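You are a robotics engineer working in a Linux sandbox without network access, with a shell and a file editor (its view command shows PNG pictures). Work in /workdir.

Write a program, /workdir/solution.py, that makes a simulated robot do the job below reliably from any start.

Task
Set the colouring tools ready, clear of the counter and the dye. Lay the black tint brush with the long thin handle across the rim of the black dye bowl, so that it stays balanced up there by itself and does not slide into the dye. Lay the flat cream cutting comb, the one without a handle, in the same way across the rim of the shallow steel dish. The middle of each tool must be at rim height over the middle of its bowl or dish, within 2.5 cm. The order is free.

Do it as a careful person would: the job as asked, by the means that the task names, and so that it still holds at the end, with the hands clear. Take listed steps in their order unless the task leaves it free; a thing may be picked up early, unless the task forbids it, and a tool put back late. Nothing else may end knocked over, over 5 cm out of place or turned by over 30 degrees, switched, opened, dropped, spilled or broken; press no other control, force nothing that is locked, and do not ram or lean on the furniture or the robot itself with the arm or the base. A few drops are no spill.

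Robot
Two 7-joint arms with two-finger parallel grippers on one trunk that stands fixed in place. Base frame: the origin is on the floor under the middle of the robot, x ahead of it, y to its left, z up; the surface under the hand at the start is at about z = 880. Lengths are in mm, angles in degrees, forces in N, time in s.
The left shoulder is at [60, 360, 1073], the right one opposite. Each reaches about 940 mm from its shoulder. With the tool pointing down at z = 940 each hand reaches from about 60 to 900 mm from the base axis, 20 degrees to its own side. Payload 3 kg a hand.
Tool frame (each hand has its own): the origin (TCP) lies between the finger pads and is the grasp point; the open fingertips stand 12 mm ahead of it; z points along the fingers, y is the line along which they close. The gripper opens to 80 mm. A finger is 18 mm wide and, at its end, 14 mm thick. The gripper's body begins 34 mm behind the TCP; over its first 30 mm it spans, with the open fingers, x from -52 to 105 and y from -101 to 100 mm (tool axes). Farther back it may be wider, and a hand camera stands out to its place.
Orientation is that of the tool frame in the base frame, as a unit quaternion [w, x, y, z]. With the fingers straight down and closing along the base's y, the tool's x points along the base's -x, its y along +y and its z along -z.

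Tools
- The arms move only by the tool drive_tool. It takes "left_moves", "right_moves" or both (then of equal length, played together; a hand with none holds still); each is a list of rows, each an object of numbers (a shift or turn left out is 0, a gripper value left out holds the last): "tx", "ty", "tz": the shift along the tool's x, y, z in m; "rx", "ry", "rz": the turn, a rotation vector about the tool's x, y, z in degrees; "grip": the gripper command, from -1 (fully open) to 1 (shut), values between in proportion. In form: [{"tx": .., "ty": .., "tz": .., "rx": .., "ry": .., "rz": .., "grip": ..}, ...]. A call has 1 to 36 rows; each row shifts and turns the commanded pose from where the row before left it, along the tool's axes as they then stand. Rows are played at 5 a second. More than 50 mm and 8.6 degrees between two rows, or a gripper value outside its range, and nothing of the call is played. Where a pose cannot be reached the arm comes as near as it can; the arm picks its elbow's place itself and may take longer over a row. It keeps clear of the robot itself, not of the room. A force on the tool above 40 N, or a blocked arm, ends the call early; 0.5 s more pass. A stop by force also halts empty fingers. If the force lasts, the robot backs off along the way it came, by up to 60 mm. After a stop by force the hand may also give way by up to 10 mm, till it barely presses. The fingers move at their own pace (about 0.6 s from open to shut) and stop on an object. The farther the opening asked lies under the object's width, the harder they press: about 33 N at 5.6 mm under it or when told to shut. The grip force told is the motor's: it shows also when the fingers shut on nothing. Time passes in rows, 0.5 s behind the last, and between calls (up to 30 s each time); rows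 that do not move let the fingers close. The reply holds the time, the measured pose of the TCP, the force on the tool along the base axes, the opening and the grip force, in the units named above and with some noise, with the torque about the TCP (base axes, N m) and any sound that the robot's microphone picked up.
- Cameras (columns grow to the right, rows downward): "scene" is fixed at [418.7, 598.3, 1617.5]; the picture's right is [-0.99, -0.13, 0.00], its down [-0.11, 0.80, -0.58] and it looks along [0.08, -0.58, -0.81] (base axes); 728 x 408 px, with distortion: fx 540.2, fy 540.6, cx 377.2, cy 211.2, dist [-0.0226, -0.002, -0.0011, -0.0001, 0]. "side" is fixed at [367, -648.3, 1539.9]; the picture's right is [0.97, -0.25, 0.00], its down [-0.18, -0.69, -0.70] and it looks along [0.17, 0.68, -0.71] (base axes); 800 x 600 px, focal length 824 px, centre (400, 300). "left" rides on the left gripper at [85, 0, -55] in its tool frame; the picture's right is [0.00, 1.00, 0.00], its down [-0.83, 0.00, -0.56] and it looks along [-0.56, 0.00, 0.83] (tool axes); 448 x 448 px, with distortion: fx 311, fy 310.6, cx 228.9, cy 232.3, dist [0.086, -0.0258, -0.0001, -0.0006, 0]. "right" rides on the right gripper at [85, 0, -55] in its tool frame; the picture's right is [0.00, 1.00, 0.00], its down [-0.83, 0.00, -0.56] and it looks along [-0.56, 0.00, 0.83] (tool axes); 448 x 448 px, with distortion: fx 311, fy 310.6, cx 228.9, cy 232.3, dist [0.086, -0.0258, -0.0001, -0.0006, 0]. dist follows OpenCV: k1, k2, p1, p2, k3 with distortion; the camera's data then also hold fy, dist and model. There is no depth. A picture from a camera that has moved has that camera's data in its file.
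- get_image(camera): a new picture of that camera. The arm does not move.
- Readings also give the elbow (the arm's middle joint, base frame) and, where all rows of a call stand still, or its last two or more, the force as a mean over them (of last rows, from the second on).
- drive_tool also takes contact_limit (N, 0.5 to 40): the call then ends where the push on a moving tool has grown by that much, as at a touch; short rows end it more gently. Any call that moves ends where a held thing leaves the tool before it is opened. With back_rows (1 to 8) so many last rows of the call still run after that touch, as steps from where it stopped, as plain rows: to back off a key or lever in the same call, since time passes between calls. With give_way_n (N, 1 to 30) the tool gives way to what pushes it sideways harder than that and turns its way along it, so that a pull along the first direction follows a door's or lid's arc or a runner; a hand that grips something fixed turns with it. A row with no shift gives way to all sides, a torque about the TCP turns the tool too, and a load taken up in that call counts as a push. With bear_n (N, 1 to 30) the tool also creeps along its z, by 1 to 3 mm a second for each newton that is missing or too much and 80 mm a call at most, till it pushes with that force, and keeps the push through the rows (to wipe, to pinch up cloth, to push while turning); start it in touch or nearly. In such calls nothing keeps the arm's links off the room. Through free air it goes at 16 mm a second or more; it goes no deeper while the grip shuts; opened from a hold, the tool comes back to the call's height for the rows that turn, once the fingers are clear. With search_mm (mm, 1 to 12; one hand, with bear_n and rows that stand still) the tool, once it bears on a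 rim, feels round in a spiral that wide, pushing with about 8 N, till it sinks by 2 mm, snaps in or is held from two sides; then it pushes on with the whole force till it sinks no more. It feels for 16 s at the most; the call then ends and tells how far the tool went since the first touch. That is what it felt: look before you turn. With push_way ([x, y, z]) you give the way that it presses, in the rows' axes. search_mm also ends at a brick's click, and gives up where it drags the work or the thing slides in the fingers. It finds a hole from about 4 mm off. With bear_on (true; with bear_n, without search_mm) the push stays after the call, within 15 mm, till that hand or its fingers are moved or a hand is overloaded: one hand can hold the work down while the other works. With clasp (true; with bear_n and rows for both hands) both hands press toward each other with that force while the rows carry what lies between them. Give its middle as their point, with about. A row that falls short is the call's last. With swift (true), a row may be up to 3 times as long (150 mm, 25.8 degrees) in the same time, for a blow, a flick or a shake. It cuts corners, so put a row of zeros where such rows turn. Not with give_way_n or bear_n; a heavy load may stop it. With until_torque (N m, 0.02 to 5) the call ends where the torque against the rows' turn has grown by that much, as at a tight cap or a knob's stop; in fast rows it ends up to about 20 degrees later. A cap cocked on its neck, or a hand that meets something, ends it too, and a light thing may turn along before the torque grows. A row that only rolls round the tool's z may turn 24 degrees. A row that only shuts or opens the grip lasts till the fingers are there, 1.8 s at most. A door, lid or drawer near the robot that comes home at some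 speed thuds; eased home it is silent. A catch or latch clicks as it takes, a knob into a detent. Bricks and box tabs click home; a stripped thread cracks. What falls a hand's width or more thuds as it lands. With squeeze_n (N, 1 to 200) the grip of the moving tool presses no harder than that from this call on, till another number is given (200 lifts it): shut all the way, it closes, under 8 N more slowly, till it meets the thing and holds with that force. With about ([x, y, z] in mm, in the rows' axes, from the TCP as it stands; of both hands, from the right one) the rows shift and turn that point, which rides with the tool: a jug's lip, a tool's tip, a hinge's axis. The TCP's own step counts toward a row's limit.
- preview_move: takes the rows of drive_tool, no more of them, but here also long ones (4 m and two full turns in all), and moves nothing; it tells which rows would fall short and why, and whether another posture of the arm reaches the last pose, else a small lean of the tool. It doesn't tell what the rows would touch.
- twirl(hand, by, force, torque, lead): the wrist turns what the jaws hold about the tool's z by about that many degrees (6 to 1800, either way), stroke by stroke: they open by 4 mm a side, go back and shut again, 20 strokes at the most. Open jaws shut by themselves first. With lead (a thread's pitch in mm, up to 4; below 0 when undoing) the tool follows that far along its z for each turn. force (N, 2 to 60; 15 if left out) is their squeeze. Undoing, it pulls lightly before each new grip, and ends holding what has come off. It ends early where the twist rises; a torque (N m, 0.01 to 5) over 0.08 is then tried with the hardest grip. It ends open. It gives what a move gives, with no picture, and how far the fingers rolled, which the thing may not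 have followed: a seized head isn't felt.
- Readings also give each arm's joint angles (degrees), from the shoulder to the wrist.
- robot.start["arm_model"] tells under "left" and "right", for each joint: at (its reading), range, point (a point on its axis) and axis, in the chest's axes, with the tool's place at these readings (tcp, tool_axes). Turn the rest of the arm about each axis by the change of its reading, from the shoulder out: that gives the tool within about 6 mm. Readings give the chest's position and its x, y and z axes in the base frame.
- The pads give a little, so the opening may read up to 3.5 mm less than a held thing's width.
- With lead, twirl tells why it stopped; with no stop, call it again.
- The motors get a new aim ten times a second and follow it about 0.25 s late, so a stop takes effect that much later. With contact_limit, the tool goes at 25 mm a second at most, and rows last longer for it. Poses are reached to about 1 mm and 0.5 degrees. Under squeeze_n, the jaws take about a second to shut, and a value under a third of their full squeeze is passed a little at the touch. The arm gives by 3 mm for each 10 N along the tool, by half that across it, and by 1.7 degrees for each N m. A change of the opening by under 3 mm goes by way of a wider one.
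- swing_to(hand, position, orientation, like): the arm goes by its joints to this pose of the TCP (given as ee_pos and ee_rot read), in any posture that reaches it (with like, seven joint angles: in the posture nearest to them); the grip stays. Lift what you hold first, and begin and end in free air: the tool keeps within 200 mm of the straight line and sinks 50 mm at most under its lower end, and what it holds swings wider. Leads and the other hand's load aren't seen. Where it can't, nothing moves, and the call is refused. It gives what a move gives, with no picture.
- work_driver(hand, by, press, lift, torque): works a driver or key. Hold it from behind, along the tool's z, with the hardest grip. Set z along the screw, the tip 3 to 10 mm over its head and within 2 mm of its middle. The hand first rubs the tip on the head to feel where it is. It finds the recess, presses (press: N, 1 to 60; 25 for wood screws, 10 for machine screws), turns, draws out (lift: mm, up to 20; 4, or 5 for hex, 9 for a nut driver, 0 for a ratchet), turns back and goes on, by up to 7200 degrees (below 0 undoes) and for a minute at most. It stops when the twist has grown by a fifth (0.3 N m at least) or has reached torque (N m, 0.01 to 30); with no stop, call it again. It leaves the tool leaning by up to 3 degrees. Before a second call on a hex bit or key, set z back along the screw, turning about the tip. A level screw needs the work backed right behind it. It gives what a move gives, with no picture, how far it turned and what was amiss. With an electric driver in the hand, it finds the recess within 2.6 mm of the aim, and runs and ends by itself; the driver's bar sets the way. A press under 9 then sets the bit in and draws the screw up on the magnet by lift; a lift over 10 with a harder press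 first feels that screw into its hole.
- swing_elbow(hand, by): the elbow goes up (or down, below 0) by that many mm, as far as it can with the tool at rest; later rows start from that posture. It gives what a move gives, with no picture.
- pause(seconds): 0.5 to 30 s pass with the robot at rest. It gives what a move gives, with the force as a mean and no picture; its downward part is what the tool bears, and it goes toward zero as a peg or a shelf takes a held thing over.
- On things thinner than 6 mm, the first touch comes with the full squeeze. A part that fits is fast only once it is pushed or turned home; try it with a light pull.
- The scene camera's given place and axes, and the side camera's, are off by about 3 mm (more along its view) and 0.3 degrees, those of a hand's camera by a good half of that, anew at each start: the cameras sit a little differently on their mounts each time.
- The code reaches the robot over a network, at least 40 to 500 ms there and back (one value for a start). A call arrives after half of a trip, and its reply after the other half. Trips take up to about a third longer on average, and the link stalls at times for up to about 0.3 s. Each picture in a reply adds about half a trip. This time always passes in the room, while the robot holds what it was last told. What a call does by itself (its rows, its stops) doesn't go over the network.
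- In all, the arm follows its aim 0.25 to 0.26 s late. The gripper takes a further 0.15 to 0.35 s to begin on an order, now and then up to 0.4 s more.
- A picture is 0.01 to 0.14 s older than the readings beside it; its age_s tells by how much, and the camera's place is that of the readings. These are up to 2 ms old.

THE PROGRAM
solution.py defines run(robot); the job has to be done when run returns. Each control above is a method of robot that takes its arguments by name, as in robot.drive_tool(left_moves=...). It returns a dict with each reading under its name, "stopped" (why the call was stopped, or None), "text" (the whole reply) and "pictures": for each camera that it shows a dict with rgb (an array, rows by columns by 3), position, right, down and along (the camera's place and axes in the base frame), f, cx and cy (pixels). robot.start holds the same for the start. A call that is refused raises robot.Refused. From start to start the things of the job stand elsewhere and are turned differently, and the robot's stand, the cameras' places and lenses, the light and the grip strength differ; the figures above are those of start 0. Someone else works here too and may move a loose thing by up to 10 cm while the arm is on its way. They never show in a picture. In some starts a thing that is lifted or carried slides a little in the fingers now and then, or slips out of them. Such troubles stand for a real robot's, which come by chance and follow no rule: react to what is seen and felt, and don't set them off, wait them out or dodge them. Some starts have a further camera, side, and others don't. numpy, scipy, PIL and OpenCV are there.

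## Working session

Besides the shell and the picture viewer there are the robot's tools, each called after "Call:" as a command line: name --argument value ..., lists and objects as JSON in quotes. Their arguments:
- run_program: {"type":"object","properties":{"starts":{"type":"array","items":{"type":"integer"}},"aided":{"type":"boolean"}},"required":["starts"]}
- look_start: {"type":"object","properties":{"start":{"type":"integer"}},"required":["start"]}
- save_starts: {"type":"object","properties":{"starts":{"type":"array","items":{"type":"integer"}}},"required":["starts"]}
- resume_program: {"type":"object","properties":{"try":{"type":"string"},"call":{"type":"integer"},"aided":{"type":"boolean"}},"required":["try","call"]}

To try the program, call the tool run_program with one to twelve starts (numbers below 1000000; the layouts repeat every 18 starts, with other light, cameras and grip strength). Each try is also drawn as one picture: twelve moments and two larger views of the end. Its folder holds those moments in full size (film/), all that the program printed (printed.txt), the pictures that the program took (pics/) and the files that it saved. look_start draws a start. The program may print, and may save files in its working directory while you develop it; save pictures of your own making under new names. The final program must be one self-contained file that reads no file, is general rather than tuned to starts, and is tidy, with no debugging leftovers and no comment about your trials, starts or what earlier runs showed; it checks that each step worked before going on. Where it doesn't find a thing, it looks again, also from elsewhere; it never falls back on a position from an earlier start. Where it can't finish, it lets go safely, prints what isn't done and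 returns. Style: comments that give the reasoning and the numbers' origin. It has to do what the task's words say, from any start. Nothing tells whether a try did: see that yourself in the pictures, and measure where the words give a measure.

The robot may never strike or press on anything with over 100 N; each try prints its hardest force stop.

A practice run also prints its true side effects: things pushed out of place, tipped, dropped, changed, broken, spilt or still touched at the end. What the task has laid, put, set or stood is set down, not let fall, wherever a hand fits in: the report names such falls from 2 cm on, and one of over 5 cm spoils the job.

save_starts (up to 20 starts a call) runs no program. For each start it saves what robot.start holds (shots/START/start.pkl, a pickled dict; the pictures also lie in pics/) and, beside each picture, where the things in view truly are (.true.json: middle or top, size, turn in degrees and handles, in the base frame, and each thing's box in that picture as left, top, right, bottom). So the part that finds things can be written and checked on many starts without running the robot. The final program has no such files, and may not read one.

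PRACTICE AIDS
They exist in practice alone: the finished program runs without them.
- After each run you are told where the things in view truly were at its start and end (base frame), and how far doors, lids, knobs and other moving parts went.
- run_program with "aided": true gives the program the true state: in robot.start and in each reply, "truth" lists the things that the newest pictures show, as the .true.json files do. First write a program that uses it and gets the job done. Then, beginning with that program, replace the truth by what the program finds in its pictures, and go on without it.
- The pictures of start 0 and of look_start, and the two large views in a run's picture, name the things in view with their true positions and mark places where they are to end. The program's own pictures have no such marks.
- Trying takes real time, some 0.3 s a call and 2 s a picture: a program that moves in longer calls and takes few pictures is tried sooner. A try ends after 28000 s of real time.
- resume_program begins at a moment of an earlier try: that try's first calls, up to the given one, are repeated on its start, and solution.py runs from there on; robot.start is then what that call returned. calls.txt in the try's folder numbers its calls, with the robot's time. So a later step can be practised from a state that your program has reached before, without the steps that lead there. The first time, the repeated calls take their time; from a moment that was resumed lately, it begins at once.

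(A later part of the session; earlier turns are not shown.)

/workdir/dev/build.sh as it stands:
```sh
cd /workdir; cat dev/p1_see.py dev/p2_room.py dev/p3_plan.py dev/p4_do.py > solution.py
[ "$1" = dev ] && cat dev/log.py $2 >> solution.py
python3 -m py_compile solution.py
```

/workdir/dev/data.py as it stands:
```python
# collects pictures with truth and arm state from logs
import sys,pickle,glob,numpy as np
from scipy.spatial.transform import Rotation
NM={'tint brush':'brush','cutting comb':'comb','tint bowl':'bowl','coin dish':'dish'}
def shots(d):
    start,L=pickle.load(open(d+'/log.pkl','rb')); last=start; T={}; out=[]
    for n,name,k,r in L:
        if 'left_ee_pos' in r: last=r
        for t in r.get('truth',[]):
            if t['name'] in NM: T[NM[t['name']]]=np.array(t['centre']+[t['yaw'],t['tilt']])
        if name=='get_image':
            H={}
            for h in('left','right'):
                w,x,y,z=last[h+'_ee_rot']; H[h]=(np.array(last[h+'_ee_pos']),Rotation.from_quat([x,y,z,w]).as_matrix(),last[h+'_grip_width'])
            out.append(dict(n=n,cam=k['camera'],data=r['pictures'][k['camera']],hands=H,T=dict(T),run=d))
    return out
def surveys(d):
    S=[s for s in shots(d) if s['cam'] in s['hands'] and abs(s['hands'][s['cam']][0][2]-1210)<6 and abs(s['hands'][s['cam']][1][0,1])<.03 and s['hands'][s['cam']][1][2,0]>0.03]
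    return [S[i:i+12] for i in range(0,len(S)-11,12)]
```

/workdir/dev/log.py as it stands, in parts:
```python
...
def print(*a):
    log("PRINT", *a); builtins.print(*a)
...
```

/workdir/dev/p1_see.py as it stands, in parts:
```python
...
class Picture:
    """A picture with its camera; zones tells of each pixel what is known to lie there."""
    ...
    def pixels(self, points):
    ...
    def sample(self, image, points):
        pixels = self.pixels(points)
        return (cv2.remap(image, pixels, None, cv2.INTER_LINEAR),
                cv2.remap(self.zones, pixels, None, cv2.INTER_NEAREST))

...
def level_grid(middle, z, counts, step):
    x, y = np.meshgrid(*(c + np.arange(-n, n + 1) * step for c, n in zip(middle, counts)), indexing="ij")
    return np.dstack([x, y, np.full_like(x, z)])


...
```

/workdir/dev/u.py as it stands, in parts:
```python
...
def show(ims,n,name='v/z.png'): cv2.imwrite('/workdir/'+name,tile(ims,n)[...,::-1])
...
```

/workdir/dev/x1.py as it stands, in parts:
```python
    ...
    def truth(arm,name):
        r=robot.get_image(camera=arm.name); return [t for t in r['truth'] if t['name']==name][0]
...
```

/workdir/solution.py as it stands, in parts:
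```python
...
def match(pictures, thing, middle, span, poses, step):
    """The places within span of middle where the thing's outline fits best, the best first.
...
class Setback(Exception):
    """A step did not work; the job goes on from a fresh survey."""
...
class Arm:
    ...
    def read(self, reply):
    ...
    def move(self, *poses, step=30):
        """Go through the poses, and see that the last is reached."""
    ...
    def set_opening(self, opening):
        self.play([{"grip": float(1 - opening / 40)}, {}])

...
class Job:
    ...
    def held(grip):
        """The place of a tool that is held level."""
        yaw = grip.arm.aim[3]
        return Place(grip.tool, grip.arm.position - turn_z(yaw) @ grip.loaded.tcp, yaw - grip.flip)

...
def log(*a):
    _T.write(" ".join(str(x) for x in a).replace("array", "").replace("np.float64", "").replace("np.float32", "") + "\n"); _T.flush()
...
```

View /workdir/runs/016_start103/film.png

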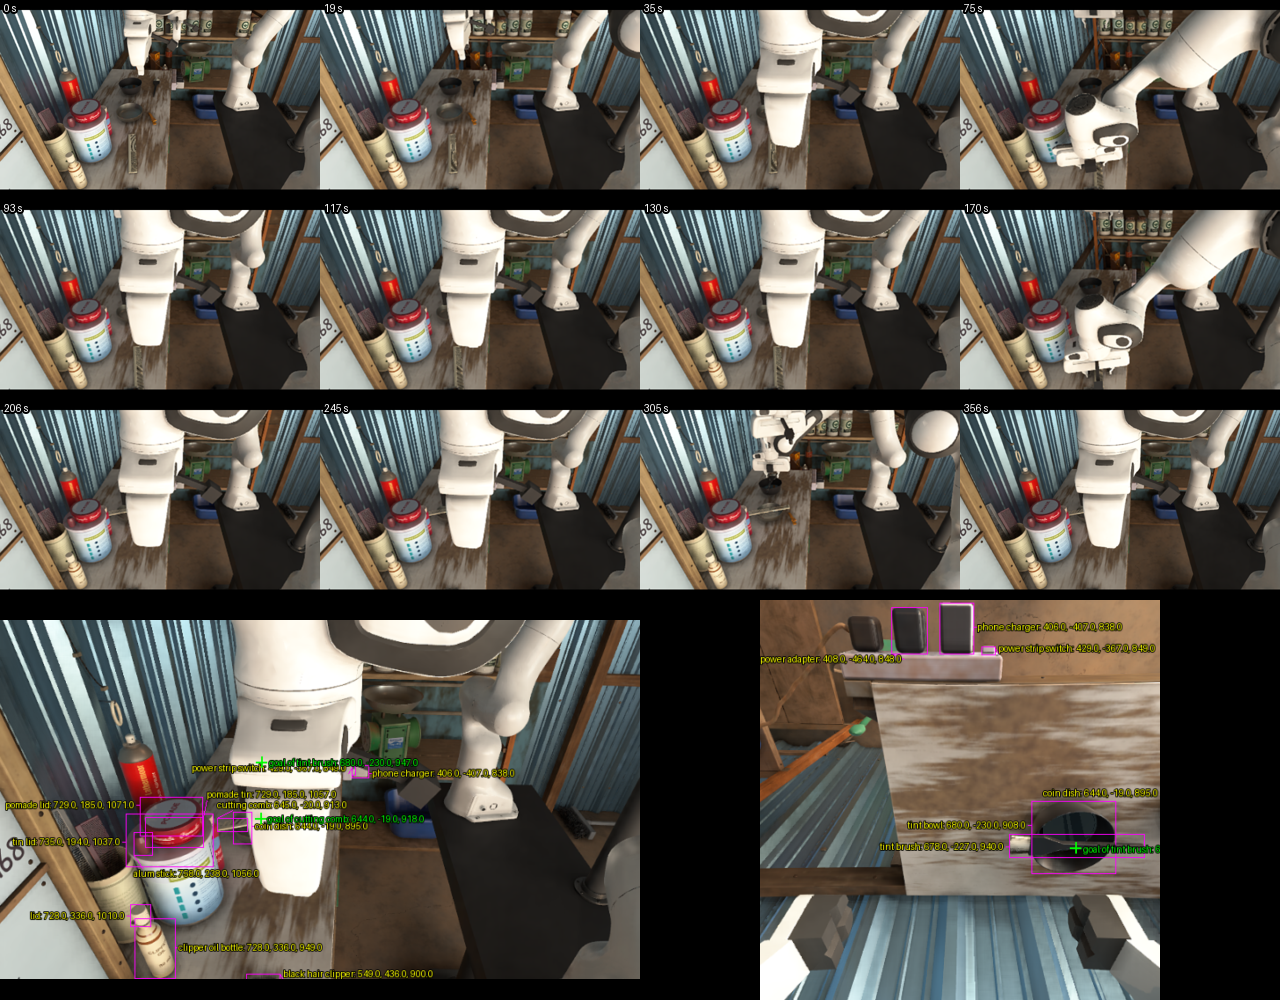

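```bash
cd /workdir; cat > dev/t17.py <<'E'
import sys; sys.path.insert(0,'dev')
from t8 import *
S=surveys('runs/016_start103'); g=level_grid((550,400),905,(160,260),0.5); ims=[]
for s in S:
    x=s[0]; p=Picture(x['data'],x['hands']['left']); ims.append(p.sample(p.rgb,g)[0])
def grey(a): return np.float32(a).mean(2)
t=grey(ims[0])[110:210,230:480]
for k,im in enumerate(ims):
    r=cv2.matchTemplate(grey(im),t,cv2.TM_CCOEFF_NORMED); i,j=np.unravel_index(r.argmax(),r.shape); print('survey',k,'call',S[k][0]['n'],'clipper shift',(i-110)/2,(j-230)/2,round(float(r.max()),2))
u.show(ims,2)
E
OMP_NUM_THREADS=1 python3 dev/t17.py
```

```text
survey 0 call 8 clipper shift 0.0 0.0 1.0
survey 1 call 53 clipper shift 0.0 0.0 0.98
survey 2 call 109 clipper shift -0.5 3.5 0.97
survey 3 call 165 clipper shift -0.5 3.5 0.98
```

View /workdir/v/z.png

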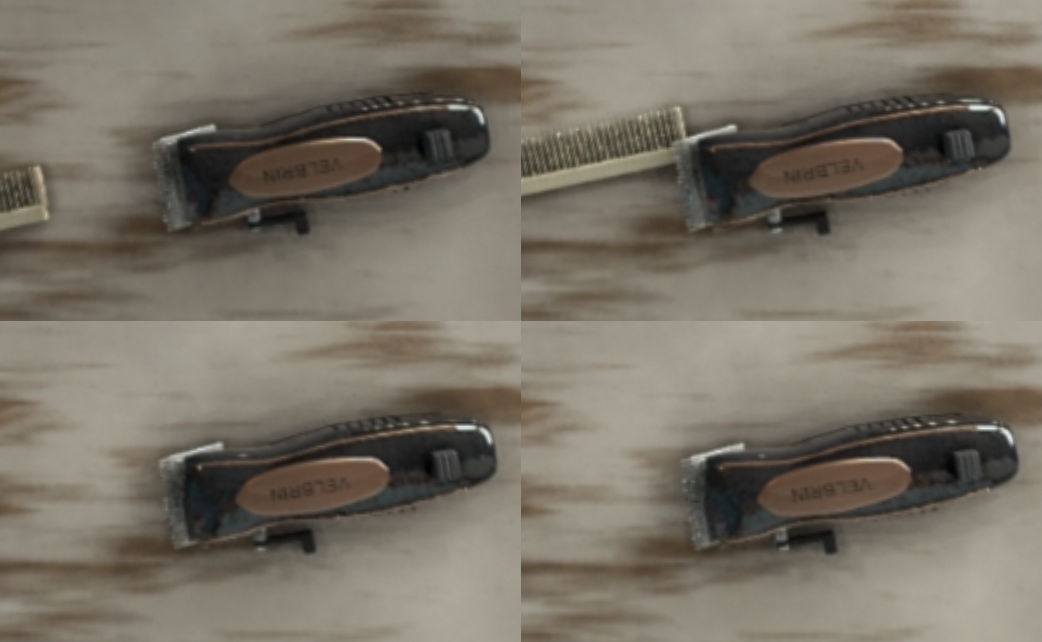

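```bash
cd /workdir; python3 - <<'E'
import re,glob,collections
S=collections.defaultdict(list); n=0; miss=0
for f in sorted(glob.glob('runs/016_*/log.txt')):
    L=open(f).read().split('\n')
    for i,l in enumerate(L):
        if l.startswith('FOUND'):
            n+=1; k=0
            for m in L[i+1:i+5]:
                r=re.match(r'\s{5}([a-z ]+) \[(.*?)\].*score (\S+)',m)
                if r: k+=1; z=float(r[2].split()[2]); S[r[1]+(' on rim' if z>900 and ('comb' in r[1] or 'brush' in r[1]) else '')].append(float(r[3]))
            if k<4: miss+=1; print('missing',f,l)
        if 'PROPPED' in l or l.startswith('STILL False'): print(f,l)
print(n,'surveys',miss,'incomplete')
for k,v in S.items(): v.sort(); print(k,len(v),v[:4],v[len(v)//2])
E
grep -h "real time" runs/016_*/log.txt | tr '\n' ' '
sh dev/build.sh; echo; wc -l solution.py; awk 'length>120' solution.py; grep -n -i -E "trial|debug|start [0-9]|run 0|open\(|pickle|truth|TODO" solution.py; python3 -m pyflakes solution.py 2>&1 | head; grep -n "print(" solution.py
```

```text
57 surveys 0 incomplete
dye bowl 57 [0.66, 0.73, 0.73, 0.74] 0.85
steel dish 57 [0.43, 0.44, 0.44, 0.45] 0.68
cutting comb 27 [0.58, 0.59, 0.6, 0.62] 0.71
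tint brush 45 [0.7, 0.7, 0.72, 0.73] 0.78
cutting comb on rim 30 [0.5, 0.58, 0.59, 0.59] 0.69
tint brush on rim 12 [0.55, 0.59, 0.62, 0.63] 0.65
real time 1039.3802042007446 real time 557.0900721549988 real time 386.6877694129944 real time 491.18035864830017 real time 537.9931545257568 real time 675.5436162948608 real time 761.7184970378876 real time 732.6876389980316 real time 395.08459520339966 real time 538.1998965740204 real time 572.914491891861 real time 665.229033946991 
1091 solution.py
python3.13: No module named pyflakes
900:                print(f"The survey failed: {setback}.")
910:                print(f"The {job[0].name} is not laid yet: {setback}.")
912:            print(f"Not done: the {tool.name} is not seen to lie across the middle of the {vessel.name}.")
1071:        print(f"The {vessel.name} is no longer under the {grip.tool.name}, which is put aside.")
```

```bash
cd /workdir; for f in runs/01[0346]_*/log.txt; do grep -A1 "^   #.*held thing left" $f | grep -v "^--" | grep -v "^   #[0-9]* t[0-9.]* [a-z]* n6 " | sed "s|^|$(echo $f | cut -c6-16) |" | sed 's/F \[.*\] w/w/; s/(right hand).*//; s/(left hand).*//' | cut -c1-130; done; grep -h "tint brush \[\|dye bowl \[" runs/016_start100/log.txt runs/016_start111/log.txt | cut -c1-80 | uniq | grep brush
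```

```text
010_start61    #46 t87.8 left n26 [613.5, 176.1, 941.8] w 0.0 28.1 stopped in row 16 
010_start61    TRUTH #46 cutting comb [645. 184. 882. -42.   0.]
010_start61    #153 t281.5 left n16 [597.2, 226.0, 943.2] w 0.0 32.6 stopped in row 1 
010_start61    #430 t828.6 right n11 [620.4, -331.6, 943.4] w 0.0 32.8 stopped in row 7 
010_start61    TRUTH #430 cutting comb [ 665. -300.  887.   34.    4.]
010_start70    #132 t244.4 right n10 [652.3, -342.8, 965.0] w 0.0 29.4 stopped in row 10 
010_start70    TRUTH #132 tint brush [ 654. -286.  884.  -89.    0.]
010_start70    #229 t401.6 right n10 [658.0, -348.1, 964.9] w 0.0 32.4 stopped in row 10 
010_start70    TRUTH #229 tint brush [ 662. -296.  884.  -86.    0.]
013_start56    #149 t282.7 right n13 [498.6, -336.8, 989.6] w 0.0 22.2 stopped in row 3 
013_start56    TRUTH #149 tint brush [ 492. -309.  884.  -92.    0.]
013_start60    #111 t192.5 right n9 [731.0, -189.8, 989.1] w 0.0 33.3 stopped in row 9 
013_start60    TRUTH #111 tint brush [ 643. -196.  884.  -80.    0.]
013_start61    #103 t206.9 left n9 [663.1, 119.7, 942.2] w 0.0 32.5 stopped in row 8 
013_start62    #45 t79.9 left n9 [592.3, 298.4, 939.5] w 0.0 22.6 stopped in row 8 
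013_start62    #142 t241.0 left n9 [586.4, 314.2, 954.0] w 0.0 25.5 stopped in row 9 
013_start62    #298 t520.1 right n13 [600.9, -290.8, 960.9] w 0.0 25.2 stopped in row 11 
013_start62    TRUTH #298 tint brush [ 604. -233.  884.  -89.    0.]
013_start67    #47 t90.1 left n36 [537.0, 156.3, 966.7] w 0.1 20.0 stopped in row 14 
013_start67    TRUTH #47 cutting comb [ 500.  151.  882. -104.    0.]
013_start70    #188 t358.1 right n13 [653.0, -341.3, 934.6] w 0.2 31.3 stopped in row 8 
013_start70    TRUTH #188 tint brush [ 654. -279.  884.  -89.    0.]
014_start25    #101 t224.2 right n13 [600.5, -241.5, 976.6] w 0.2 24.2 stopped in row 13 
014_start25    TRUTH #101 tint brush [ 595. -188.  884.  -91.    0.]
014_start25    #312 t616.1 right n10 [692.6, -195.8, 989.5] w 0.0 24.2 stopped in row 10 
014_start25    TRUTH #312 tint brush [ 641. -195.  884.  -89.    0.]
016_start10    #48 t77.7 left n9 [533.8, 213.3, 964.7] w 0.2 17.0 stopped in row 9 
016_start10    #210 t354.0 right n13 [602.2, -285.5, 954.8] w 0.0 15.1 stopped in row 10 
016_start10    #320 t531.4 right n13 [605.2, -287.3, 942.5] w 0.0 15.6 stopped in row 9 
016_start10    #86 t168.6 left n36 [638.6, 152.6, 966.8] w 0.1 32.2 stopped in row 1 
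016_start10    #89 t169.4 right n10 [659.3, 146.5, 952.0] w 0.0 28.9 stopped in row 10 
016_start11    #99 t212.8 right n13 [552.7, -241.1, 989.0] w 0.0 25.5 stopped in row 13 
     tint brush [ 601. -225.  880.] h 269 p 0 score 0.78  
     tint brush [ 601. -225.  880.] h 269 p 0 score 0.79  
     tint brush [ 602. -227.  880.] h 270 p 0 score 0.77  
     tint brush [ 601. -226.  880.] h 270 p 0 score 0.78  
     tint brush [ 606. -225.  880.] h 269 p 0 score 0.78  
     tint brush [ 607. -227.  880.] h 269 p 0 score 0.80  
     tint brush [ 609. -227.  880.] h 269 p 0 score 0.78  
     tint brush [ 610. -229.  880.] h 268 p 0 score 0.80  
     tint brush [ 730. -181.  936.] h 271 p 0 score 0.55  
     tint brush [ 551. -180.  880.] h 271 p 0 score 0.79  
     tint brush [ 553. -180.  880.] h 271 p 0 score 0.77  
     tint brush [ 552. -195.  880.] h 272 p 0 score 0.78  
     tint brush [ 551. -195.  880.] h 271 p 0 score 0.81  
     tint brush [ 681. -128.  936.] h 270 p 0 score 0.65  
```

```bash
cd /workdir; cat > dev/x6.py <<'E'
JOBS = JOBS[1:]
_carry = Job.carry
_DROP = []
def carry(self, grip, way, goal):
    if _DROP: return _carry(self, grip, way, goal)
    b = _P[0].truth["tint bowl"]; key = (int(round((b[0] - 680) / 50)), int(round((b[1] + 180) / 50)))
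    d = {(0, 0): (0, 52), (0, 1): (0, -55), (1, 1): (-45, 0), (0, -1): (-35, 35), (2, -1): (-58, 0), (2, 0): (-30, -40)}[key]
    _DROP.append(d); log("DROP", d)
    arm = grip.arm; arm.move(*map(grip.loaded.pose, way)); arm.move(arm.aim + [d[0], d[1], 0, 0, 0])
    arm.set_opening(70); self.last_at[grip.tool] = self.held(grip).position
    raise Setback("staged drop")
Job.carry = carry
E
sh dev/build.sh dev dev/x6.py
```

```text
(no output)
```

Call:
run_program --starts '[18,21,25,31,34,35]' --aided true

```text
start 18: the program ran to its end; ended at 592 s after 395 calls; force stops 0; side effects: none; picture: runs/017_start18/film.png
truly, at the start (base frame, mm): tint brush middle [550.0, -230.0, 884.0], turned -90.0 degrees; tint bowl middle [680.0, -180.0, 908.0], turned -90.0 degrees; cutting comb middle [530.0, 256.0, 882.0], turned -78.0 degrees; coin dish middle [694.0, 4.0, 895.0], turned -93.0 degrees; pomade lid middle [729.0, 235.0, 1071.0], turned -90.0 degrees; pomade tin middle [729.0, 235.0, 1057.0], turned -90.0 degrees; tin lid middle [735.0, 244.0, 1037.0], turned -122.0 degrees; alum stick middle [758.0, 288.0, 1056.0], turned -90.0 degrees; lid middle [715.0, 154.0, 1004.0], turned -124.0 degrees; lid middle [728.0, 386.0, 1010.0], turned -119.0 degrees; milk powder tin middle [735.0, 244.0, 959.0], turned -122.0 degrees; lotion bottle middle [715.0, 154.0, 944.0], turned -124.0 degrees; clipper oil bottle middle [728.0, 386.0, 949.0], turned -119.0 degrees; handled comb middle [817.0, 293.0, 987.0], turned -30.0 degrees; power strip switch middle [429.0, -317.0, 849.0], turned to 14.0 degrees (shut -14.0, open 14.0); handled comb middle [840.0, 314.0, 1003.0], turned -33.0 degrees
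truly, at the end (base frame, mm): tint brush middle [670.0, -135.0, 935.0], turned -78.0 degrees; tint bowl middle [679.0, -181.0, 908.0], turned -90.0 degrees; cutting comb middle [530.0, 256.0, 882.0], turned -78.0 degrees; coin dish middle [694.0, 4.0, 895.0], turned -93.0 degrees; lid middle [728.0, 386.0, 1010.0], turned -119.0 degrees; black hair clipper switch middle [540.0, 534.0, 920.0], slid to -0.0 (shut 0.0, open 9.0); black hair clipper taper lever middle [581.0, 464.0, 907.0], turned to -0.0 degrees (shut 0.0, open 50.0); black hair clipper middle [550.0, 482.0, 900.0], turned -170.0 degrees; pomade lid middle [729.0, 235.0, 1071.0], turned -90.0 degrees; alum stick middle [758.0, 288.0, 1056.0], turned -90.0 degrees; pomade tin middle [729.0, 235.0, 1057.0], turned -90.0 degrees; tin lid middle [735.0, 244.0, 1037.0], turned -122.0 degrees; power adapter middle [409.0, -414.0, 848.0], turned -90.0 degrees; clipper oil bottle middle [728.0, 386.0, 949.0], turned -119.0 degrees; lamp plug middle [413.0, -468.0, 850.0], turned -90.0 degrees; power strip switch middle [429.0, -317.0, 849.0], turned to 14.0 degrees (shut -14.0, open 14.0)
truly, parts that move: power strip switch turns from -14 (shut) to 14 (open) degrees: 14 at the start, 14 to 14 on the way, 14 at the end; hair spray can button slides from 0 (shut) to 3 (open) mm: -0 at the start, -0 to -0 on the way, -0 at the end; black hair clipper switch slides from 0 (shut) to 9 (open) mm: -0 at the start, -0 to -0 on the way, -0 at the end; black hair clipper taper lever turns from 0 (shut) to 50 (open) degrees: -0 at the start, -0 to -0 on the way, -0 at the end; orange hair clip jaw turns from 0 (shut) to 30 (open) degrees: -0 at the start, -0 to -0 on the way, -0 at the end
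The tint brush is not laid yet: a finger came down on something.
The tint brush is not laid yet: staged drop.
The tint brush is not laid yet: the fingers did not close on it.
The tint brush is not laid yet: the tint brush is not to be seen.
The tint brush is not laid yet: the tint brush is not to be seen.
The tint brush is not laid yet: the tint brush is not to be seen.
The tint brush is not laid yet: the tint brush is not to be seen.
The tint brush is not laid yet: the tint brush is not to be seen.
Not done: the tint brush is not seen to lie across the middle of the dye bowl.

start 21: the program ran to its end; ended at 569 s after 388 calls; force stops 0; side effects: none; picture: runs/017_start21/film.png
truly, at the start (base frame, mm): tint brush middle [550.0, -180.0, 884.0], turned -90.0 degrees; tint bowl middle [680.0, -130.0, 908.0], turned -90.0 degrees; cutting comb middle [588.0, 283.0, 882.0], turned -78.0 degrees; coin dish middle [761.0, 36.0, 895.0], turned -11.0 degrees; pomade lid middle [729.0, 285.0, 1071.0], turned -90.0 degrees; pomade tin middle [729.0, 285.0, 1057.0], turned -90.0 degrees; tin lid middle [735.0, 294.0, 1037.0], turned -122.0 degrees; lid middle [715.0, 204.0, 1004.0], turned -124.0 degrees; alum stick middle [758.0, 338.0, 1056.0], turned -90.0 degrees; hair spray can button middle [832.0, 168.0, 1149.0], slid to -0.0 (shut 0.0, open 3.0); lotion bottle middle [715.0, 204.0, 944.0], turned -124.0 degrees; milk powder tin middle [735.0, 294.0, 959.0], turned -122.0 degrees; hair spray can middle [832.0, 168.0, 1010.0], turned -123.0 degrees; handled comb middle [817.0, 343.0, 987.0], turned -30.0 degrees; lid middle [728.0, 436.0, 1010.0], turned -119.0 degrees; handled comb middle [840.0, 364.0, 1003.0], turned -33.0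 degrees
truly, at the end (base frame, mm): tint brush middle [687.0, -232.0, 922.0], turned -93.0 degrees; tint bowl middle [680.0, -130.0, 908.0], turned -90.0 degrees; cutting comb middle [588.0, 283.0, 882.0], turned -78.0 degrees; coin dish middle [761.0, 36.0, 895.0], turned -11.0 degrees; pomade lid middle [729.0, 285.0, 1071.0], turned -90.0 degrees; pomade tin middle [729.0, 285.0, 1057.0], turned -90.0 degrees; lid middle [728.0, 436.0, 1010.0], turned -119.0 degrees; alum stick middle [758.0, 338.0, 1056.0], turned -90.0 degrees; tin lid middle [735.0, 294.0, 1037.0], turned -122.0 degrees; black hair clipper taper lever middle [581.0, 514.0, 907.0], turned to -0.0 degrees (shut 0.0, open 50.0); black hair clipper middle [550.0, 532.0, 900.0], turned -170.0 degrees; black hair clipper switch middle [540.0, 584.0, 920.0], slid to -0.0 (shut 0.0, open 9.0); lamp plug middle [413.0, -418.0, 850.0], turned -90.0 degrees; lid middle [715.0, 204.0, 1004.0], turned -124.0 degrees; power adapter middle [409.0, -364.0, 848.0], turned -90.0 degrees; clipper oil bottle middle [728.0, 436.0, 949.0], turned -119.0 degrees
truly, parts that move: hair spray can button slides from 0 (shut) to 3 (open) mm: -0 at the start, -0 to -0 on the way, -0 at the end; power strip switch turns from -14 (shut) to 14 (open) degrees: 14 at the start, 14 to 14 on the way, 14 at the end; black hair clipper taper lever turns from 0 (shut) to 50 (open) degrees: -0 at the start, -0 to -0 on the way, -0 at the end; black hair clipper switch slides from 0 (shut) to 9 (open) mm: -0 at the start, -0 to -0 on the way, -0 at the end; orange hair clip jaw turns from 0 (shut) to 30 (open) degrees: -0 at the start, -0 to -0 on the way, -0 at the end
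The tint brush is not laid yet: the fingers did not close on it.
The tint brush is not laid yet: staged drop.
The tint brush is not laid yet: the fingers did not close on it.
The tint brush is not laid yet: the tint brush is not to be seen.
The tint brush is not laid yet: the tint brush is not to be seen.
The tint brush is not laid yet: the tint brush is not to be seen.
The tint brush is not laid yet: the tint brush is not to be seen.
The tint brush is not laid yet: the tint brush is not to be seen.
Not done: the tint brush is not seen to lie across the middle of the dye bowl.

start 25: the program ran to its end; ended at 1075 s after 597 calls; force stops 0; side effects: none; picture: runs/017_start25/film.png
truly, at the start (base frame, mm): tint brush middle [600.0, -180.0, 884.0], turned -90.0 degrees; tint bowl middle [730.0, -130.0, 908.0], turned -90.0 degrees; cutting comb middle [634.0, 260.0, 882.0], turned -78.0 degrees; coin dish middle [816.0, 47.0, 895.0], turned 92.0 degrees; lid middle [765.0, 204.0, 1004.0], turned -124.0 degrees; pomade lid middle [779.0, 285.0, 1071.0], turned -90.0 degrees; pomade tin middle [779.0, 285.0, 1057.0], turned -90.0 degrees; orange hair clip jaw middle [589.0, 102.0, 892.0], turned to -0.0 degrees (shut 0.0, open 30.0); tin lid middle [785.0, 294.0, 1037.0], turned -122.0 degrees; hair clip middle [590.0, 100.0, 881.0], turned -65.0 degrees; lotion bottle middle [765.0, 204.0, 944.0], turned -124.0 degrees; power strip switch middle [479.0, -267.0, 849.0], turned to 14.0 degrees (shut -14.0, open 14.0); alum stick middle [808.0, 338.0, 1056.0], turned -90.0 degrees; milk powder tin middle [785.0, 294.0, 959.0], turned -122.0 degrees; phone charger middle [456.0, -307.0, 838.0], turned -90.0 degrees; hair spray can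 button middle [882.0, 167.0, 1149.0], slid to -0.0 (shut 0.0, open 3.0)
truly, at the end (base frame, mm): tint brush middle [728.0, -130.0, 940.0], turned -79.0 degrees; tint bowl middle [730.0, -130.0, 908.0], turned -90.0 degrees; cutting comb middle [634.0, 260.0, 882.0], turned -78.0 degrees; coin dish middle [816.0, 47.0, 895.0], turned 92.0 degrees; pomade lid middle [779.0, 285.0, 1071.0], turned -90.0 degrees; black hair clipper taper lever middle [631.0, 514.0, 907.0], turned to -0.0 degrees (shut 0.0, open 50.0); pomade tin middle [779.0, 285.0, 1057.0], turned -90.0 degrees; black hair clipper middle [600.0, 532.0, 900.0], turned -170.0 degrees; lid middle [778.0, 436.0, 1010.0], turned -119.0 degrees; black hair clipper switch middle [591.0, 584.0, 920.0], slid to -0.0 (shut 0.0, open 9.0); lamp plug middle [463.0, -418.0, 850.0], turned -90.0 degrees; tin lid middle [785.0, 294.0, 1037.0], turned -122.0 degrees; power adapter middle [458.0, -364.0, 848.0], turned -90.0 degrees; alum stick middle [808.0, 338.0, 1056.0], turned -90.0 degrees; power strip switch middle [479.0, -267.0, 849.0], turned to 14.0 degrees (shut -14.0, open 14.0); phone charger middle [456.0, -307.0, 838.0], turned -90.0 degrees
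truly, parts that move: orange hair clip jaw turns from 0 (shut) to 30 (open) degrees: -0 at the start, -0 to -0 on the way, -0 at the end; power strip switch turns from -14 (shut) to 14 (open) degrees: 14 at the start, 14 to 14 on the way, 14 at the end; hair spray can button slides from 0 (shut) to 3 (open) mm: -0 at the start, -0 to -0 on the way, -0 at the end; black hair clipper taper lever turns from 0 (shut) to 50 (open) degrees: -0 at the start, -0 to -0 on the way, -0 at the end; black hair clipper switch slides from 0 (shut) to 9 (open) mm: -0 at the start, -0 to -0 on the way, -0 at the end
The tint brush is not laid yet: the right arm was stopped: stopped in row 13 (right hand): the held thing left the tool; the commanded pose is now the measured one.
The tint brush is not laid yet: staged drop.
The tint brush is not laid yet: the right arm was stopped: stopped in row 13 (right hand): the held thing left the tool; the commanded pose is now the measured one.
The tint brush is not laid yet: the right arm was stopped: stopped in row 10 (right hand): the held thing left the tool; the commanded pose is now the measured one.
The tint brush is not laid yet: the right arm was stopped: stopped in row 2 (right hand): the held thing left the tool; the commanded pose is now the measured one.

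start 31: the program ran to its end; ended at 332 s after 190 calls; force stops 0; side effects: none; picture: runs/017_start31/film.png
truly, at the start (base frame, mm): tint brush middle [550.0, -280.0, 884.0], turned -90.0 degrees; tint bowl middle [680.0, -230.0, 908.0], turned -90.0 degrees; cutting comb middle [593.0, 195.0, 882.0], turned -78.0 degrees; coin dish middle [644.0, -19.0, 895.0], turned 87.0 degrees; pomade lid middle [729.0, 185.0, 1071.0], turned -90.0 degrees; pomade tin middle [729.0, 185.0, 1057.0], turned -90.0 degrees; tin lid middle [735.0, 194.0, 1037.0], turned -122.0 degrees; alum stick middle [758.0, 238.0, 1056.0], turned -90.0 degrees; lid middle [715.0, 104.0, 1004.0], turned -124.0 degrees; milk powder tin middle [735.0, 194.0, 959.0], turned -122.0 degrees; lid middle [728.0, 336.0, 1010.0], turned -119.0 degrees; lotion bottle middle [715.0, 104.0, 944.0], turned -124.0 degrees; handled comb middle [817.0, 243.0, 987.0], turned -30.0 degrees; hair spray can button middle [832.0, 67.0, 1149.0], slid to -0.0 (shut 0.0, open 3.0); handled comb middle [840.0, 264.0, 1003.0], turned -33.0 degrees; clipper oil bottle middle [728.0, 336.0, 949.0], turned -119.0 degrees
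truly, at the end (base frame, mm): tint brush middle [679.0, -230.0, 940.0], turned -83.0 degrees; tint bowl middle [680.0, -230.0, 908.0], turned -90.0 degrees; cutting comb middle [593.0, 195.0, 882.0], turned -78.0 degrees; coin dish middle [644.0, -19.0, 895.0], turned 87.0 degrees; black hair clipper middle [550.0, 432.0, 900.0], turned -170.0 degrees; black hair clipper taper lever middle [581.0, 414.0, 907.0], turned to -0.0 degrees (shut 0.0, open 50.0); lid middle [728.0, 336.0, 1010.0], turned -119.0 degrees; pomade lid middle [729.0, 185.0, 1071.0], turned -90.0 degrees; alum stick middle [758.0, 238.0, 1056.0], turned -90.0 degrees; pomade tin middle [729.0, 185.0, 1057.0], turned -90.0 degrees; power strip switch middle [429.0, -367.0, 849.0], turned to 14.0 degrees (shut -14.0, open 14.0); tin lid middle [735.0, 194.0, 1037.0], turned -122.0 degrees; power adapter middle [408.0, -464.0, 848.0], turned -90.0 degrees; clipper oil bottle middle [728.0, 336.0, 949.0], turned -119.0 degrees; phone charger middle [406.0, -407.0, 838.0], turned -90.0 degrees; lamp plug middle [413.0, -518.0, 850.0], turned -90.0 degrees
truly, parts that move: hair spray can button slides from 0 (shut) to 3 (open) mm: -0 at the start, -0 to -0 on the way, -0 at the end; black hair clipper taper lever turns from 0 (shut) to 50 (open) degrees: -0 at the start, -0 to -0 on the way, -0 at the end; power strip switch turns from -14 (shut) to 14 (open) degrees: 14 at the start, 14 to 14 on the way, 14 at the end; orange hair clip jaw turns from 0 (shut) to 30 (open) degrees: -0 at the start, -0 to -0 on the way, -0 at the end; black hair clipper switch slides from 0 (shut) to 9 (open) mm: -0 at the start, -0 to -0 on the way, -0 at the end
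The tint brush is not laid yet: staged drop.

start 34: the program ran to its end; ended at 420 s after 229 calls; force stops 0; side effects: none; picture: runs/017_start34/film.png
truly, at the start (base frame, mm): tint brush middle [650.0, -280.0, 884.0], turned -90.0 degrees; tint bowl middle [780.0, -230.0, 908.0], turned -90.0 degrees; cutting comb middle [677.0, 188.0, 882.0], turned -78.0 degrees; coin dish middle [811.0, -3.0, 895.0], turned 178.0 degrees; pomade lid middle [829.0, 185.0, 1071.0], turned -90.0 degrees; pomade tin middle [829.0, 185.0, 1057.0], turned -90.0 degrees; tin lid middle [835.0, 194.0, 1037.0], turned -122.0 degrees; lid middle [815.0, 104.0, 1004.0], turned -124.0 degrees; alum stick middle [858.0, 238.0, 1056.0], turned -90.0 degrees; power strip switch middle [529.0, -367.0, 849.0], turned to 14.0 degrees (shut -14.0, open 14.0); lid middle [828.0, 336.0, 1010.0], turned -119.0 degrees; milk powder tin middle [835.0, 194.0, 959.0], turned -122.0 degrees; phone charger middle [506.0, -407.0, 838.0], turned -90.0 degrees; lotion bottle middle [815.0, 104.0, 944.0], turned -124.0 degrees; power adapter middle [508.0, -464.0, 848.0], turned -90.0 degrees; orange hair clip jaw middle [639.0, 2.0, 892.0], turned to -0.0 degrees (shut 0.0, open 30.0)
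truly, at the end (base frame, mm): tint brush middle [780.0, -227.0, 940.0], turned -84.0 degrees; tint bowl middle [780.0, -230.0, 908.0], turned -90.0 degrees; cutting comb middle [677.0, 188.0, 882.0], turned -78.0 degrees; coin dish middle [811.0, -3.0, 895.0], turned 178.0 degrees; black hair clipper middle [650.0, 432.0, 900.0], turned -170.0 degrees; power strip switch middle [529.0, -367.0, 849.0], turned to 14.0 degrees (shut -14.0, open 14.0); power adapter middle [508.0, -464.0, 848.0], turned -90.0 degrees; phone charger middle [506.0, -407.0, 838.0], turned -90.0 degrees; lamp plug middle [513.0, -518.0, 850.0], turned -90.0 degrees; lid middle [828.0, 336.0, 1010.0], turned -119.0 degrees; pomade lid middle [829.0, 185.0, 1071.0], turned -90.0 degrees; alum stick middle [858.0, 238.0, 1056.0], turned -90.0 degrees; pomade tin middle [829.0, 185.0, 1057.0], turned -90.0 degrees; tin lid middle [835.0, 194.0, 1037.0], turned -122.0 degrees; neck trimmer middle [633.0, 685.0, 897.0], turned -99.0 degrees; clipper oil bottle middle [828.0, 336.0, 949.0], turned -119.0 degrees
truly, parts that move: power strip switch turns from -14 (shut) to 14 (open) degrees: 14 at the start, 14 to 14 on the way, 14 at the end; orange hair clip jaw turns from 0 (shut) to 30 (open) degrees: -0 at the start, -0 to -0 on the way, -0 at the end; hair spray can button slides from 0 (shut) to 3 (open) mm: -0 at the start, -0 to -0 on the way, -0 at the end; black hair clipper taper lever turns from 0 (shut) to 50 (open) degrees: -0 at the start, -0 to -0 on the way, -0 at the end; black hair clipper switch slides from 0 (shut) to 9 (open) mm: -0 at the start, -0 to -0 on the way, -0 at the end
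The tint brush is not laid yet: a finger came down on something.
The tint brush is not laid yet: staged drop.

start 35: the program ran to its end; ended at 321 s after 185 calls; force stops 0; side effects: none; picture: runs/017_start35/film.png
truly, at the start (base frame, mm): tint brush middle [650.0, -230.0, 884.0], turned -90.0 degrees; tint bowl middle [780.0, -180.0, 908.0], turned -90.0 degrees; cutting comb middle [652.0, 271.0, 882.0], turned -78.0 degrees; coin dish middle [848.0, -14.0, 895.0], turned 7.0 degrees; power strip switch middle [529.0, -317.0, 849.0], turned to 14.0 degrees (shut -14.0, open 14.0); phone charger middle [506.0, -357.0, 838.0], turned -90.0 degrees; power adapter middle [508.0, -414.0, 848.0], turned -90.0 degrees; lamp plug middle [513.0, -468.0, 850.0], turned -90.0 degrees; orange hair clip jaw middle [639.0, 52.0, 892.0], turned to -0.0 degrees (shut 0.0, open 30.0); hair clip middle [640.0, 50.0, 881.0], turned -65.0 degrees; pomade lid middle [829.0, 235.0, 1071.0], turned -90.0 degrees; lid middle [815.0, 154.0, 1004.0], turned -124.0 degrees; pomade tin middle [829.0, 235.0, 1057.0], turned -90.0 degrees; tin lid middle [835.0, 244.0, 1037.0], turned -122.0 degrees; lotion bottle middle [815.0, 154.0, 944.0], turned -124.0 degrees; alum stick middle [858.0, 288.0, 1056.0], turned -90.0 degrees
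truly, at the end (base frame, mm): tint brush middle [781.0, -178.0, 940.0], turned -81.0 degrees; tint bowl middle [780.0, -180.0, 908.0], turned -90.0 degrees; cutting comb middle [652.0, 271.0, 882.0], turned -78.0 degrees; coin dish middle [848.0, -14.0, 895.0], turned 7.0 degrees; black hair clipper switch middle [640.0, 534.0, 920.0], slid to -0.0 (shut 0.0, open 9.0); black hair clipper middle [650.0, 482.0, 900.0], turned -170.0 degrees; power adapter middle [508.0, -414.0, 848.0], turned -90.0 degrees; black hair clipper taper lever middle [681.0, 464.0, 907.0], turned to -0.0 degrees (shut 0.0, open 50.0); lamp plug middle [513.0, -468.0, 850.0], turned -90.0 degrees; power strip switch middle [529.0, -317.0, 849.0], turned to 14.0 degrees (shut -14.0, open 14.0); phone charger middle [506.0, -357.0, 838.0], turned -90.0 degrees; lid middle [828.0, 386.0, 1010.0], turned -119.0 degrees; pomade lid middle [829.0, 235.0, 1071.0], turned -90.0 degrees; pomade tin middle [829.0, 235.0, 1057.0], turned -90.0 degrees; alum stick middle [858.0, 288.0, 1056.0], turned -90.0 degrees; tin lid middle [835.0, 244.0, 1037.0], turned -122.0 degrees
truly, parts that move: power strip switch turns from -14 (shut) to 14 (open) degrees: 14 at the start, 14 to 14 on the way, 14 at the end; orange hair clip jaw turns from 0 (shut) to 30 (open) degrees: -0 at the start, -0 to -0 on the way, -0 at the end; black hair clipper switch slides from 0 (shut) to 9 (open) mm: -0 at the start, -0 to -0 on the way, -0 at the end; black hair clipper taper lever turns from 0 (shut) to 50 (open) degrees: -0 at the start, -0 to -0 on the way, -0 at the end; hair spray can button slides from 0 (shut) to 3 (open) mm: -0 at the start, -0 to -0 on the way, -0 at the end
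The tint brush is not laid yet: staged drop.
```

```bash
cd /workdir; sh dev/build.sh; for s in 18 21; do echo "== $s"; awk '/^DROP/{f=1} f' runs/017_start$s/log.txt | grep -v "dye bowl\|steel dish\|^   #[0-9]* t[0-9.]* left" | cut -c1-170 | head -48; done; for s in 25 31 34 35; do echo "== $s"; awk '/^DROP/{f=1} f' runs/017_start$s/log.txt | grep -E "^FOUND|^PLAN|  tint brush|PRINT" | cut -c1-150 | head -5; done
```

```text
== 18
DROP (0, 52)
   #88 t168.0 right n10 [689.7, -239.2, 990.4] F [-0.4, 0.3, 0.3] w 37.3 30.0  
   TRUTH #88 tint brush [ 679. -177.  982.  -80.    0.]
   #89 t169.1 right n2 [688.7, -188.3, 990.2] F [0.4, -0.1, -0.7] w 37.3 29.8  
   TRUTH #89 tint brush [ 678. -126.  982.  -80.    0.]
   #90 t170.7 right n2 [688.6, -188.1, 990.1] F [-0.2, -0.9, -0.3] w 69.9 0.1  
   TRUTH #90 tint brush [ 670. -133.  935.  -78.   25.]
   #91 t172.6 right n6 [688.5, -186.8, 1055.9] F [0.7, -0.8, -1.0] w 69.9 0.1  
PRINT The tint brush is not laid yet: staged drop.
   #95 t185.0 right n18 [478.8, -398.6, 1210.1] F [0.5, 0.4, -0.3] w 69.9 0.0  
   #96 t185.9 right n1 [479.1, -399.0, 1210.0] F [-0.1, 0.5, -0.1] w 69.9 0.0  
   #98 t188.4 right n2 [479.1, -399.0, 1210.0] F [0.0, 0.3, 0.0] w 80.2 0.1  
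FOUND #126 7s 6 []
FOUND #181 49s 18 ['tint brush']
     tint brush [ 671. -136.  931.] h 280 p -24 score 0.51 PROPPED [ 670. -133.  935.  -78.   25.]
PLAN 0.5s ('right', (-35, 180), 'tilt', 0, -24, ([ 671., -136.,  931.,  100.]), 15, ([ 524., -328.,  880.,   90.]))
   #182 t317.2 right n2 [480.2, -400.1, 1209.5] F [0.2, 0.3, 0.8] w 32.3 0.0  
   #183 t322.4 right n22 [665.3, -106.4, 1014.1] F [-0.4, 0.1, 0.4] w 32.3 0.0  
   #184 t327.9 right n23 [665.4, -107.3, 968.6] F [-0.1, 0.4, -0.2] w 32.3 0.1  
   #185 t335.4 right n34 [665.1, -106.9, 951.0] F [0.4, 0.4, -0.8] w 32.3 0.0  
   #186 t337.6 right n2 [664.8, -107.8, 950.9] F [0.7, 0.7, 2.1] w 20.4 30.0  
   #187 t338.9 right n24 [664.9, -107.9, 950.9] F [0.9, -0.5, 1.6] w 20.4 30.2 stopped in row 3 (right hand): TOUCH 
   #188 t339.8 right n1 [664.1, -107.1, 951.1] F [-0.3, 0.2, 0.5] w 20.4 30.2  
   #189 t340.8 right n1 [664.2, -107.1, 951.1] F [0.6, 0.1, 0.1] w 20.4 29.8  
   #190 t341.7 right n1 [664.2, -107.1, 951.1] F [0.4, 0.7, 1.1] w 20.4 29.5  
   #191 t342.6 right n1 [664.2, -107.1, 951.1] F [-0.7, -0.4, 0.5] w 20.4 29.8  
   #192 t343.5 right n1 [664.8, -108.1, 952.0] F [-0.2, 0.1, -0.4] w 20.4 30.2  
   #193 t345.0 right n2 [664.8, -108.1, 952.0] F [-0.2, 0.6, -0.1] w 35.4 0.1  
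   #194 t346.9 right n6 [665.6, -106.8, 1016.1] F [0.0, 0.3, -0.3] w 35.4 0.1  
PRINT The tint brush is not laid yet: the fingers did not close on it.
   #198 t354.6 right n21 [477.6, -397.4, 1210.4] F [-0.6, 0.3, -0.8] w 35.4 0.2  
   #199 t355.6 right n1 [480.3, -399.3, 1210.1] F [-0.1, 1.1, 0.6] w 35.4 0.1  
   #200 t356.5 right n1 [480.3, -399.3, 1210.1] F [0.1, 0.6, -0.2] w 35.4 0.1  
   #202 t359.0 right n2 [480.3, -399.3, 1210.1] F [0.6, -0.4, 0.3] w 79.6 0.1  
FOUND #230 5s 6 []
PRINT The tint brush is not laid yet: the tint brush is not to be seen.
   #234 t398.1 right n1 [480.9, -399.0, 1210.5] F [-0.9, 0.0, -0.2] w 79.6 0.1  
   #235 t399.0 right n1 [480.9, -399.0, 1210.5] F [-0.7, -0.7, 0.4] w 79.6 0.0  
FOUND #264 5s 6 []
PRINT The tint brush is not laid yet: the tint brush is not to be seen.
   #268 t440.6 right n1 [479.6, -400.3, 1210.2] F [0.4, 0.0, 0.2] w 79.6 0.1  
   #269 t441.5 right n1 [479.6, -400.2, 1210.2] F [-0.5, 0.2, 0.4] w 79.6 0.1  
FOUND #297 5s 6 []
PRINT The tint brush is not laid yet: the tint brush is not to be seen.
   #301 t480.9 right n1 [480.1, -399.2, 1209.0] F [-0.5, -0.3, -0.1] w 79.6 0.1  
   #302 t481.8 right n1 [480.1, -399.2, 1209.0] F [0.3, -0.3, -0.6] w 79.6 0.0  
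FOUND #330 5s 6 []
PRINT The tint brush is not laid yet: the tint brush is not to be seen.
== 21
DROP (0, -55)
   #88 t163.5 right n6 [689.5, -221.4, 993.0] F [0.1, 0.7, 0.9] w 34.9 37.4  
   TRUTH #88 tint brush [ 681. -128.  981.  -85.    0.]
   #89 t164.5 right n2 [689.4, -275.3, 991.8] F [0.2, 0.7, 0.5] w 34.9 36.8  
   TRUTH #89 tint brush [ 681. -182.  980.  -85.    0.]
   #90 t166.0 right n2 [689.6, -275.5, 993.1] F [0.5, 1.0, -0.4] w 69.8 0.0  
   TRUTH #90 tint brush [ 686. -232.  922.  -92.   23.]
   #91 t167.8 right n6 [688.2, -275.9, 1057.6] F [0.1, -0.4, -1.3] w 69.8 0.1  
PRINT The tint brush is not laid yet: staged drop.
   #96 t180.2 right n16 [481.0, -398.4, 1210.2] F [-0.8, 0.3, -0.2] w 69.8 0.0  
   #97 t181.1 right n1 [480.9, -398.5, 1210.6] F [0.5, -0.2, -0.2] w 69.8 0.0  
   #99 t183.5 right n2 [480.9, -398.4, 1210.6] F [0.3, 0.3, 0.3] w 79.5 0.1  
FOUND #125 8s 6 []
FOUND #177 56s 18 ['tint brush']
     tint brush [ 688. -233.  920.] h 266 p -22 score 0.74 PROPPED [ 686. -232.  922.  -92.   23.]
PLAN 0.5s ('right', (5, 180), 'tilt', 0, -22, ([ 688., -233.,  920.,   86.]), 11, ([ 524., -232.,  880.,   90.]))
   #178 t304.0 right n2 [480.2, -402.7, 1211.7] F [0.3, 0.6, -0.6] w 34.9 0.1  
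   #179 t308.1 right n17 [686.9, -241.6, 989.4] F [-0.5, -0.7, 0.3] w 34.9 0.0  
   #180 t313.5 right n23 [687.4, -241.4, 944.5] F [-0.6, 0.3, 0.5] w 34.9 0.0  
   #181 t321.0 right n34 [687.1, -242.3, 926.7] F [0.1, 0.2, 0.1] w 34.9 0.1  
   #182 t321.8 right n1 [687.0, -242.2, 925.6] F [-0.1, 0.6, -0.6] w 34.9 0.1  
   #183 t322.7 right n1 [686.9, -242.2, 924.6] F [0.8, -0.4, 0.7] w 34.9 0.0  
   #184 t324.1 right n2 [686.9, -242.2, 924.5] F [-0.3, -0.3, -0.6] w 29.2 37.1  
   #185 t325.4 right n10 [687.0, -242.1, 924.1] F [-0.7, -0.4, 1.0] w 29.2 37.3 stopped in row 3 (right hand): TOUCH 
   #186 t326.2 right n1 [687.0, -242.1, 924.2] F [0.1, 0.4, 0.9] w 29.2 36.8  
   #187 t327.1 right n1 [687.0, -242.1, 924.1] F [-0.8, 0.3, 0.7] w 29.2 37.3  
   #188 t327.9 right n1 [686.5, -241.6, 924.5] F [0.4, 0.7, 0.1] w 29.2 36.5  
   #189 t329.6 right n2 [686.6, -241.8, 924.4] F [0.2, -0.2, 0.3] w 44.0 0.0  
   #190 t332.2 right n6 [686.5, -240.7, 991.0] F [-0.1, 0.0, -0.3] w 44.0 0.1  
PRINT The tint brush is not laid yet: the fingers did not close on it.
   #194 t338.9 right n17 [479.7, -397.9, 1210.0] F [0.4, 0.9, -0.1] w 44.0 0.1  
   #195 t339.8 right n1 [480.1, -398.5, 1210.3] F [0.8, -0.6, 0.2] w 44.0 0.0  
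   #197 t342.2 right n2 [480.1, -398.5, 1210.3] F [-0.6, 0.6, 0.4] w 80.0 0.1  
FOUND #225 7s 6 []
PRINT The tint brush is not laid yet: the tint brush is not to be seen.
   #229 t383.5 right n1 [482.1, -400.4, 1209.6] F [-0.3, 1.3, -0.5] w 80.0 0.0  
   #230 t384.4 right n1 [482.1, -400.4, 1209.6] F [-0.7, -0.1, 0.7] w 80.0 0.0  
FOUND #258 8s 6 []
PRINT The tint brush is not laid yet: the tint brush is not to be seen.
   #262 t425.4 right n1 [477.8, -400.2, 1208.0] F [-1.6, -0.6, -0.3] w 80.0 0.0  
   #263 t426.3 right n1 [477.8, -400.2, 1207.9] F [-0.1, 0.6, -0.7] w 80.0 0.0  
FOUND #290 8s 6 []
PRINT The tint brush is not laid yet: the tint brush is not to be seen.
   #294 t466.4 right n1 [477.8, -400.4, 1209.3] F [0.8, 0.6, 0.2] w 80.0 0.1  
   #295 t467.3 right n1 [477.8, -400.4, 1209.3] F [0.0, -0.1, -0.3] w 80.0 0.0  
FOUND #322 5s 6 []
PRINT The tint brush is not laid yet: the tint brush is not to be seen.
   #326 t504.4 right n1 [478.9, -401.8, 1209.3] F [-1.0, -0.7, -0.1] w 80.0 0.0  
== 25
PRINT The tint brush is not laid yet: staged drop.
FOUND #182 8s 6 []
     tint brush [ 623. -154.  880.] h 281 p 0 score 0.88  [ 624. -153.  884.  -79.  180.]
FOUND #235 40s 18 ['tint brush']
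     tint brush [ 623. -154.  880.] h 281 p 0 score 0.87  [ 624. -153.  884.  -79.  180.]
== 31
PRINT The tint brush is not laid yet: staged drop.
FOUND #81 7s 6 []
     tint brush [ 645. -198.  936.] h 275 p 0 score 0.72  [ 642. -196.  940.  -86.    0.]
FOUND #134 53s 18 ['tint brush']
     tint brush [ 644. -197.  936.] h 274 p 0 score 0.65  [ 642. -196.  940.  -86.    0.]
== 34
PRINT The tint brush is not laid yet: staged drop.
FOUND #125 7s 6 []
     tint brush [ 663. -245.  880.] h 280 p 0 score 0.86  [ 662. -246.  884.  -80.  180.]
FOUND #177 33s 18 ['tint brush']
     tint brush [ 663. -245.  880.] h 280 p 0 score 0.85  [ 662. -246.  884.  -80.  180.]
== 35
PRINT The tint brush is not laid yet: staged drop.
FOUND #81 8s 6 []
     tint brush [ 715. -260.  880.] h 296 p 0 score 0.88  [ 716. -261.  884.  -64.    0.]
FOUND #133 39s 18 ['tint brush']
     tint brush [ 716. -263.  880.] h 296 p 0 score 0.87  [ 716. -261.  884.  -64.    0.]
```

```bash
cd /workdir; cat > dev/t18.py <<'E'
import sys; sys.path.insert(0,'dev')
from t8 import *
ims=[]
for r in ('017_start18','017_start21'):
    S=surveys('runs/'+r)
    for s in (S[2],S[-1]):
        T=s[-1]['T']; print(r,s[0]['n'],T['brush'])
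        x=min([x for x in s if x['cam']=='right'],key=lambda x:abs(x['data']['position'][1]-T['brush'][1])); p=Picture(x['data'],x['hands']['right'])
        c=p.pixels(T['brush'][None,:3])[0].astype(int); ims.append(cv2.resize(np.pad(p.rgb,((120,120),(120,120),(0,0)))[c[1]+20:c[1]+220,c[0]:c[0]+240],None,fx=2.5,fy=2.5,interpolation=cv2.INTER_CUBIC))
u.show(ims,2)
E
OMP_NUM_THREADS=1 python3 dev/t18.py
```

```text
017_start18 100 [ 670. -134.  935.  -78.   24.]
017_start18 370 [ 670. -135.  935.  -78.   24.]
017_start21 101 [ 686. -232.  922.  -92.   23.]
017_start21 364 [ 687. -232.  922.  -93.   23.]
```

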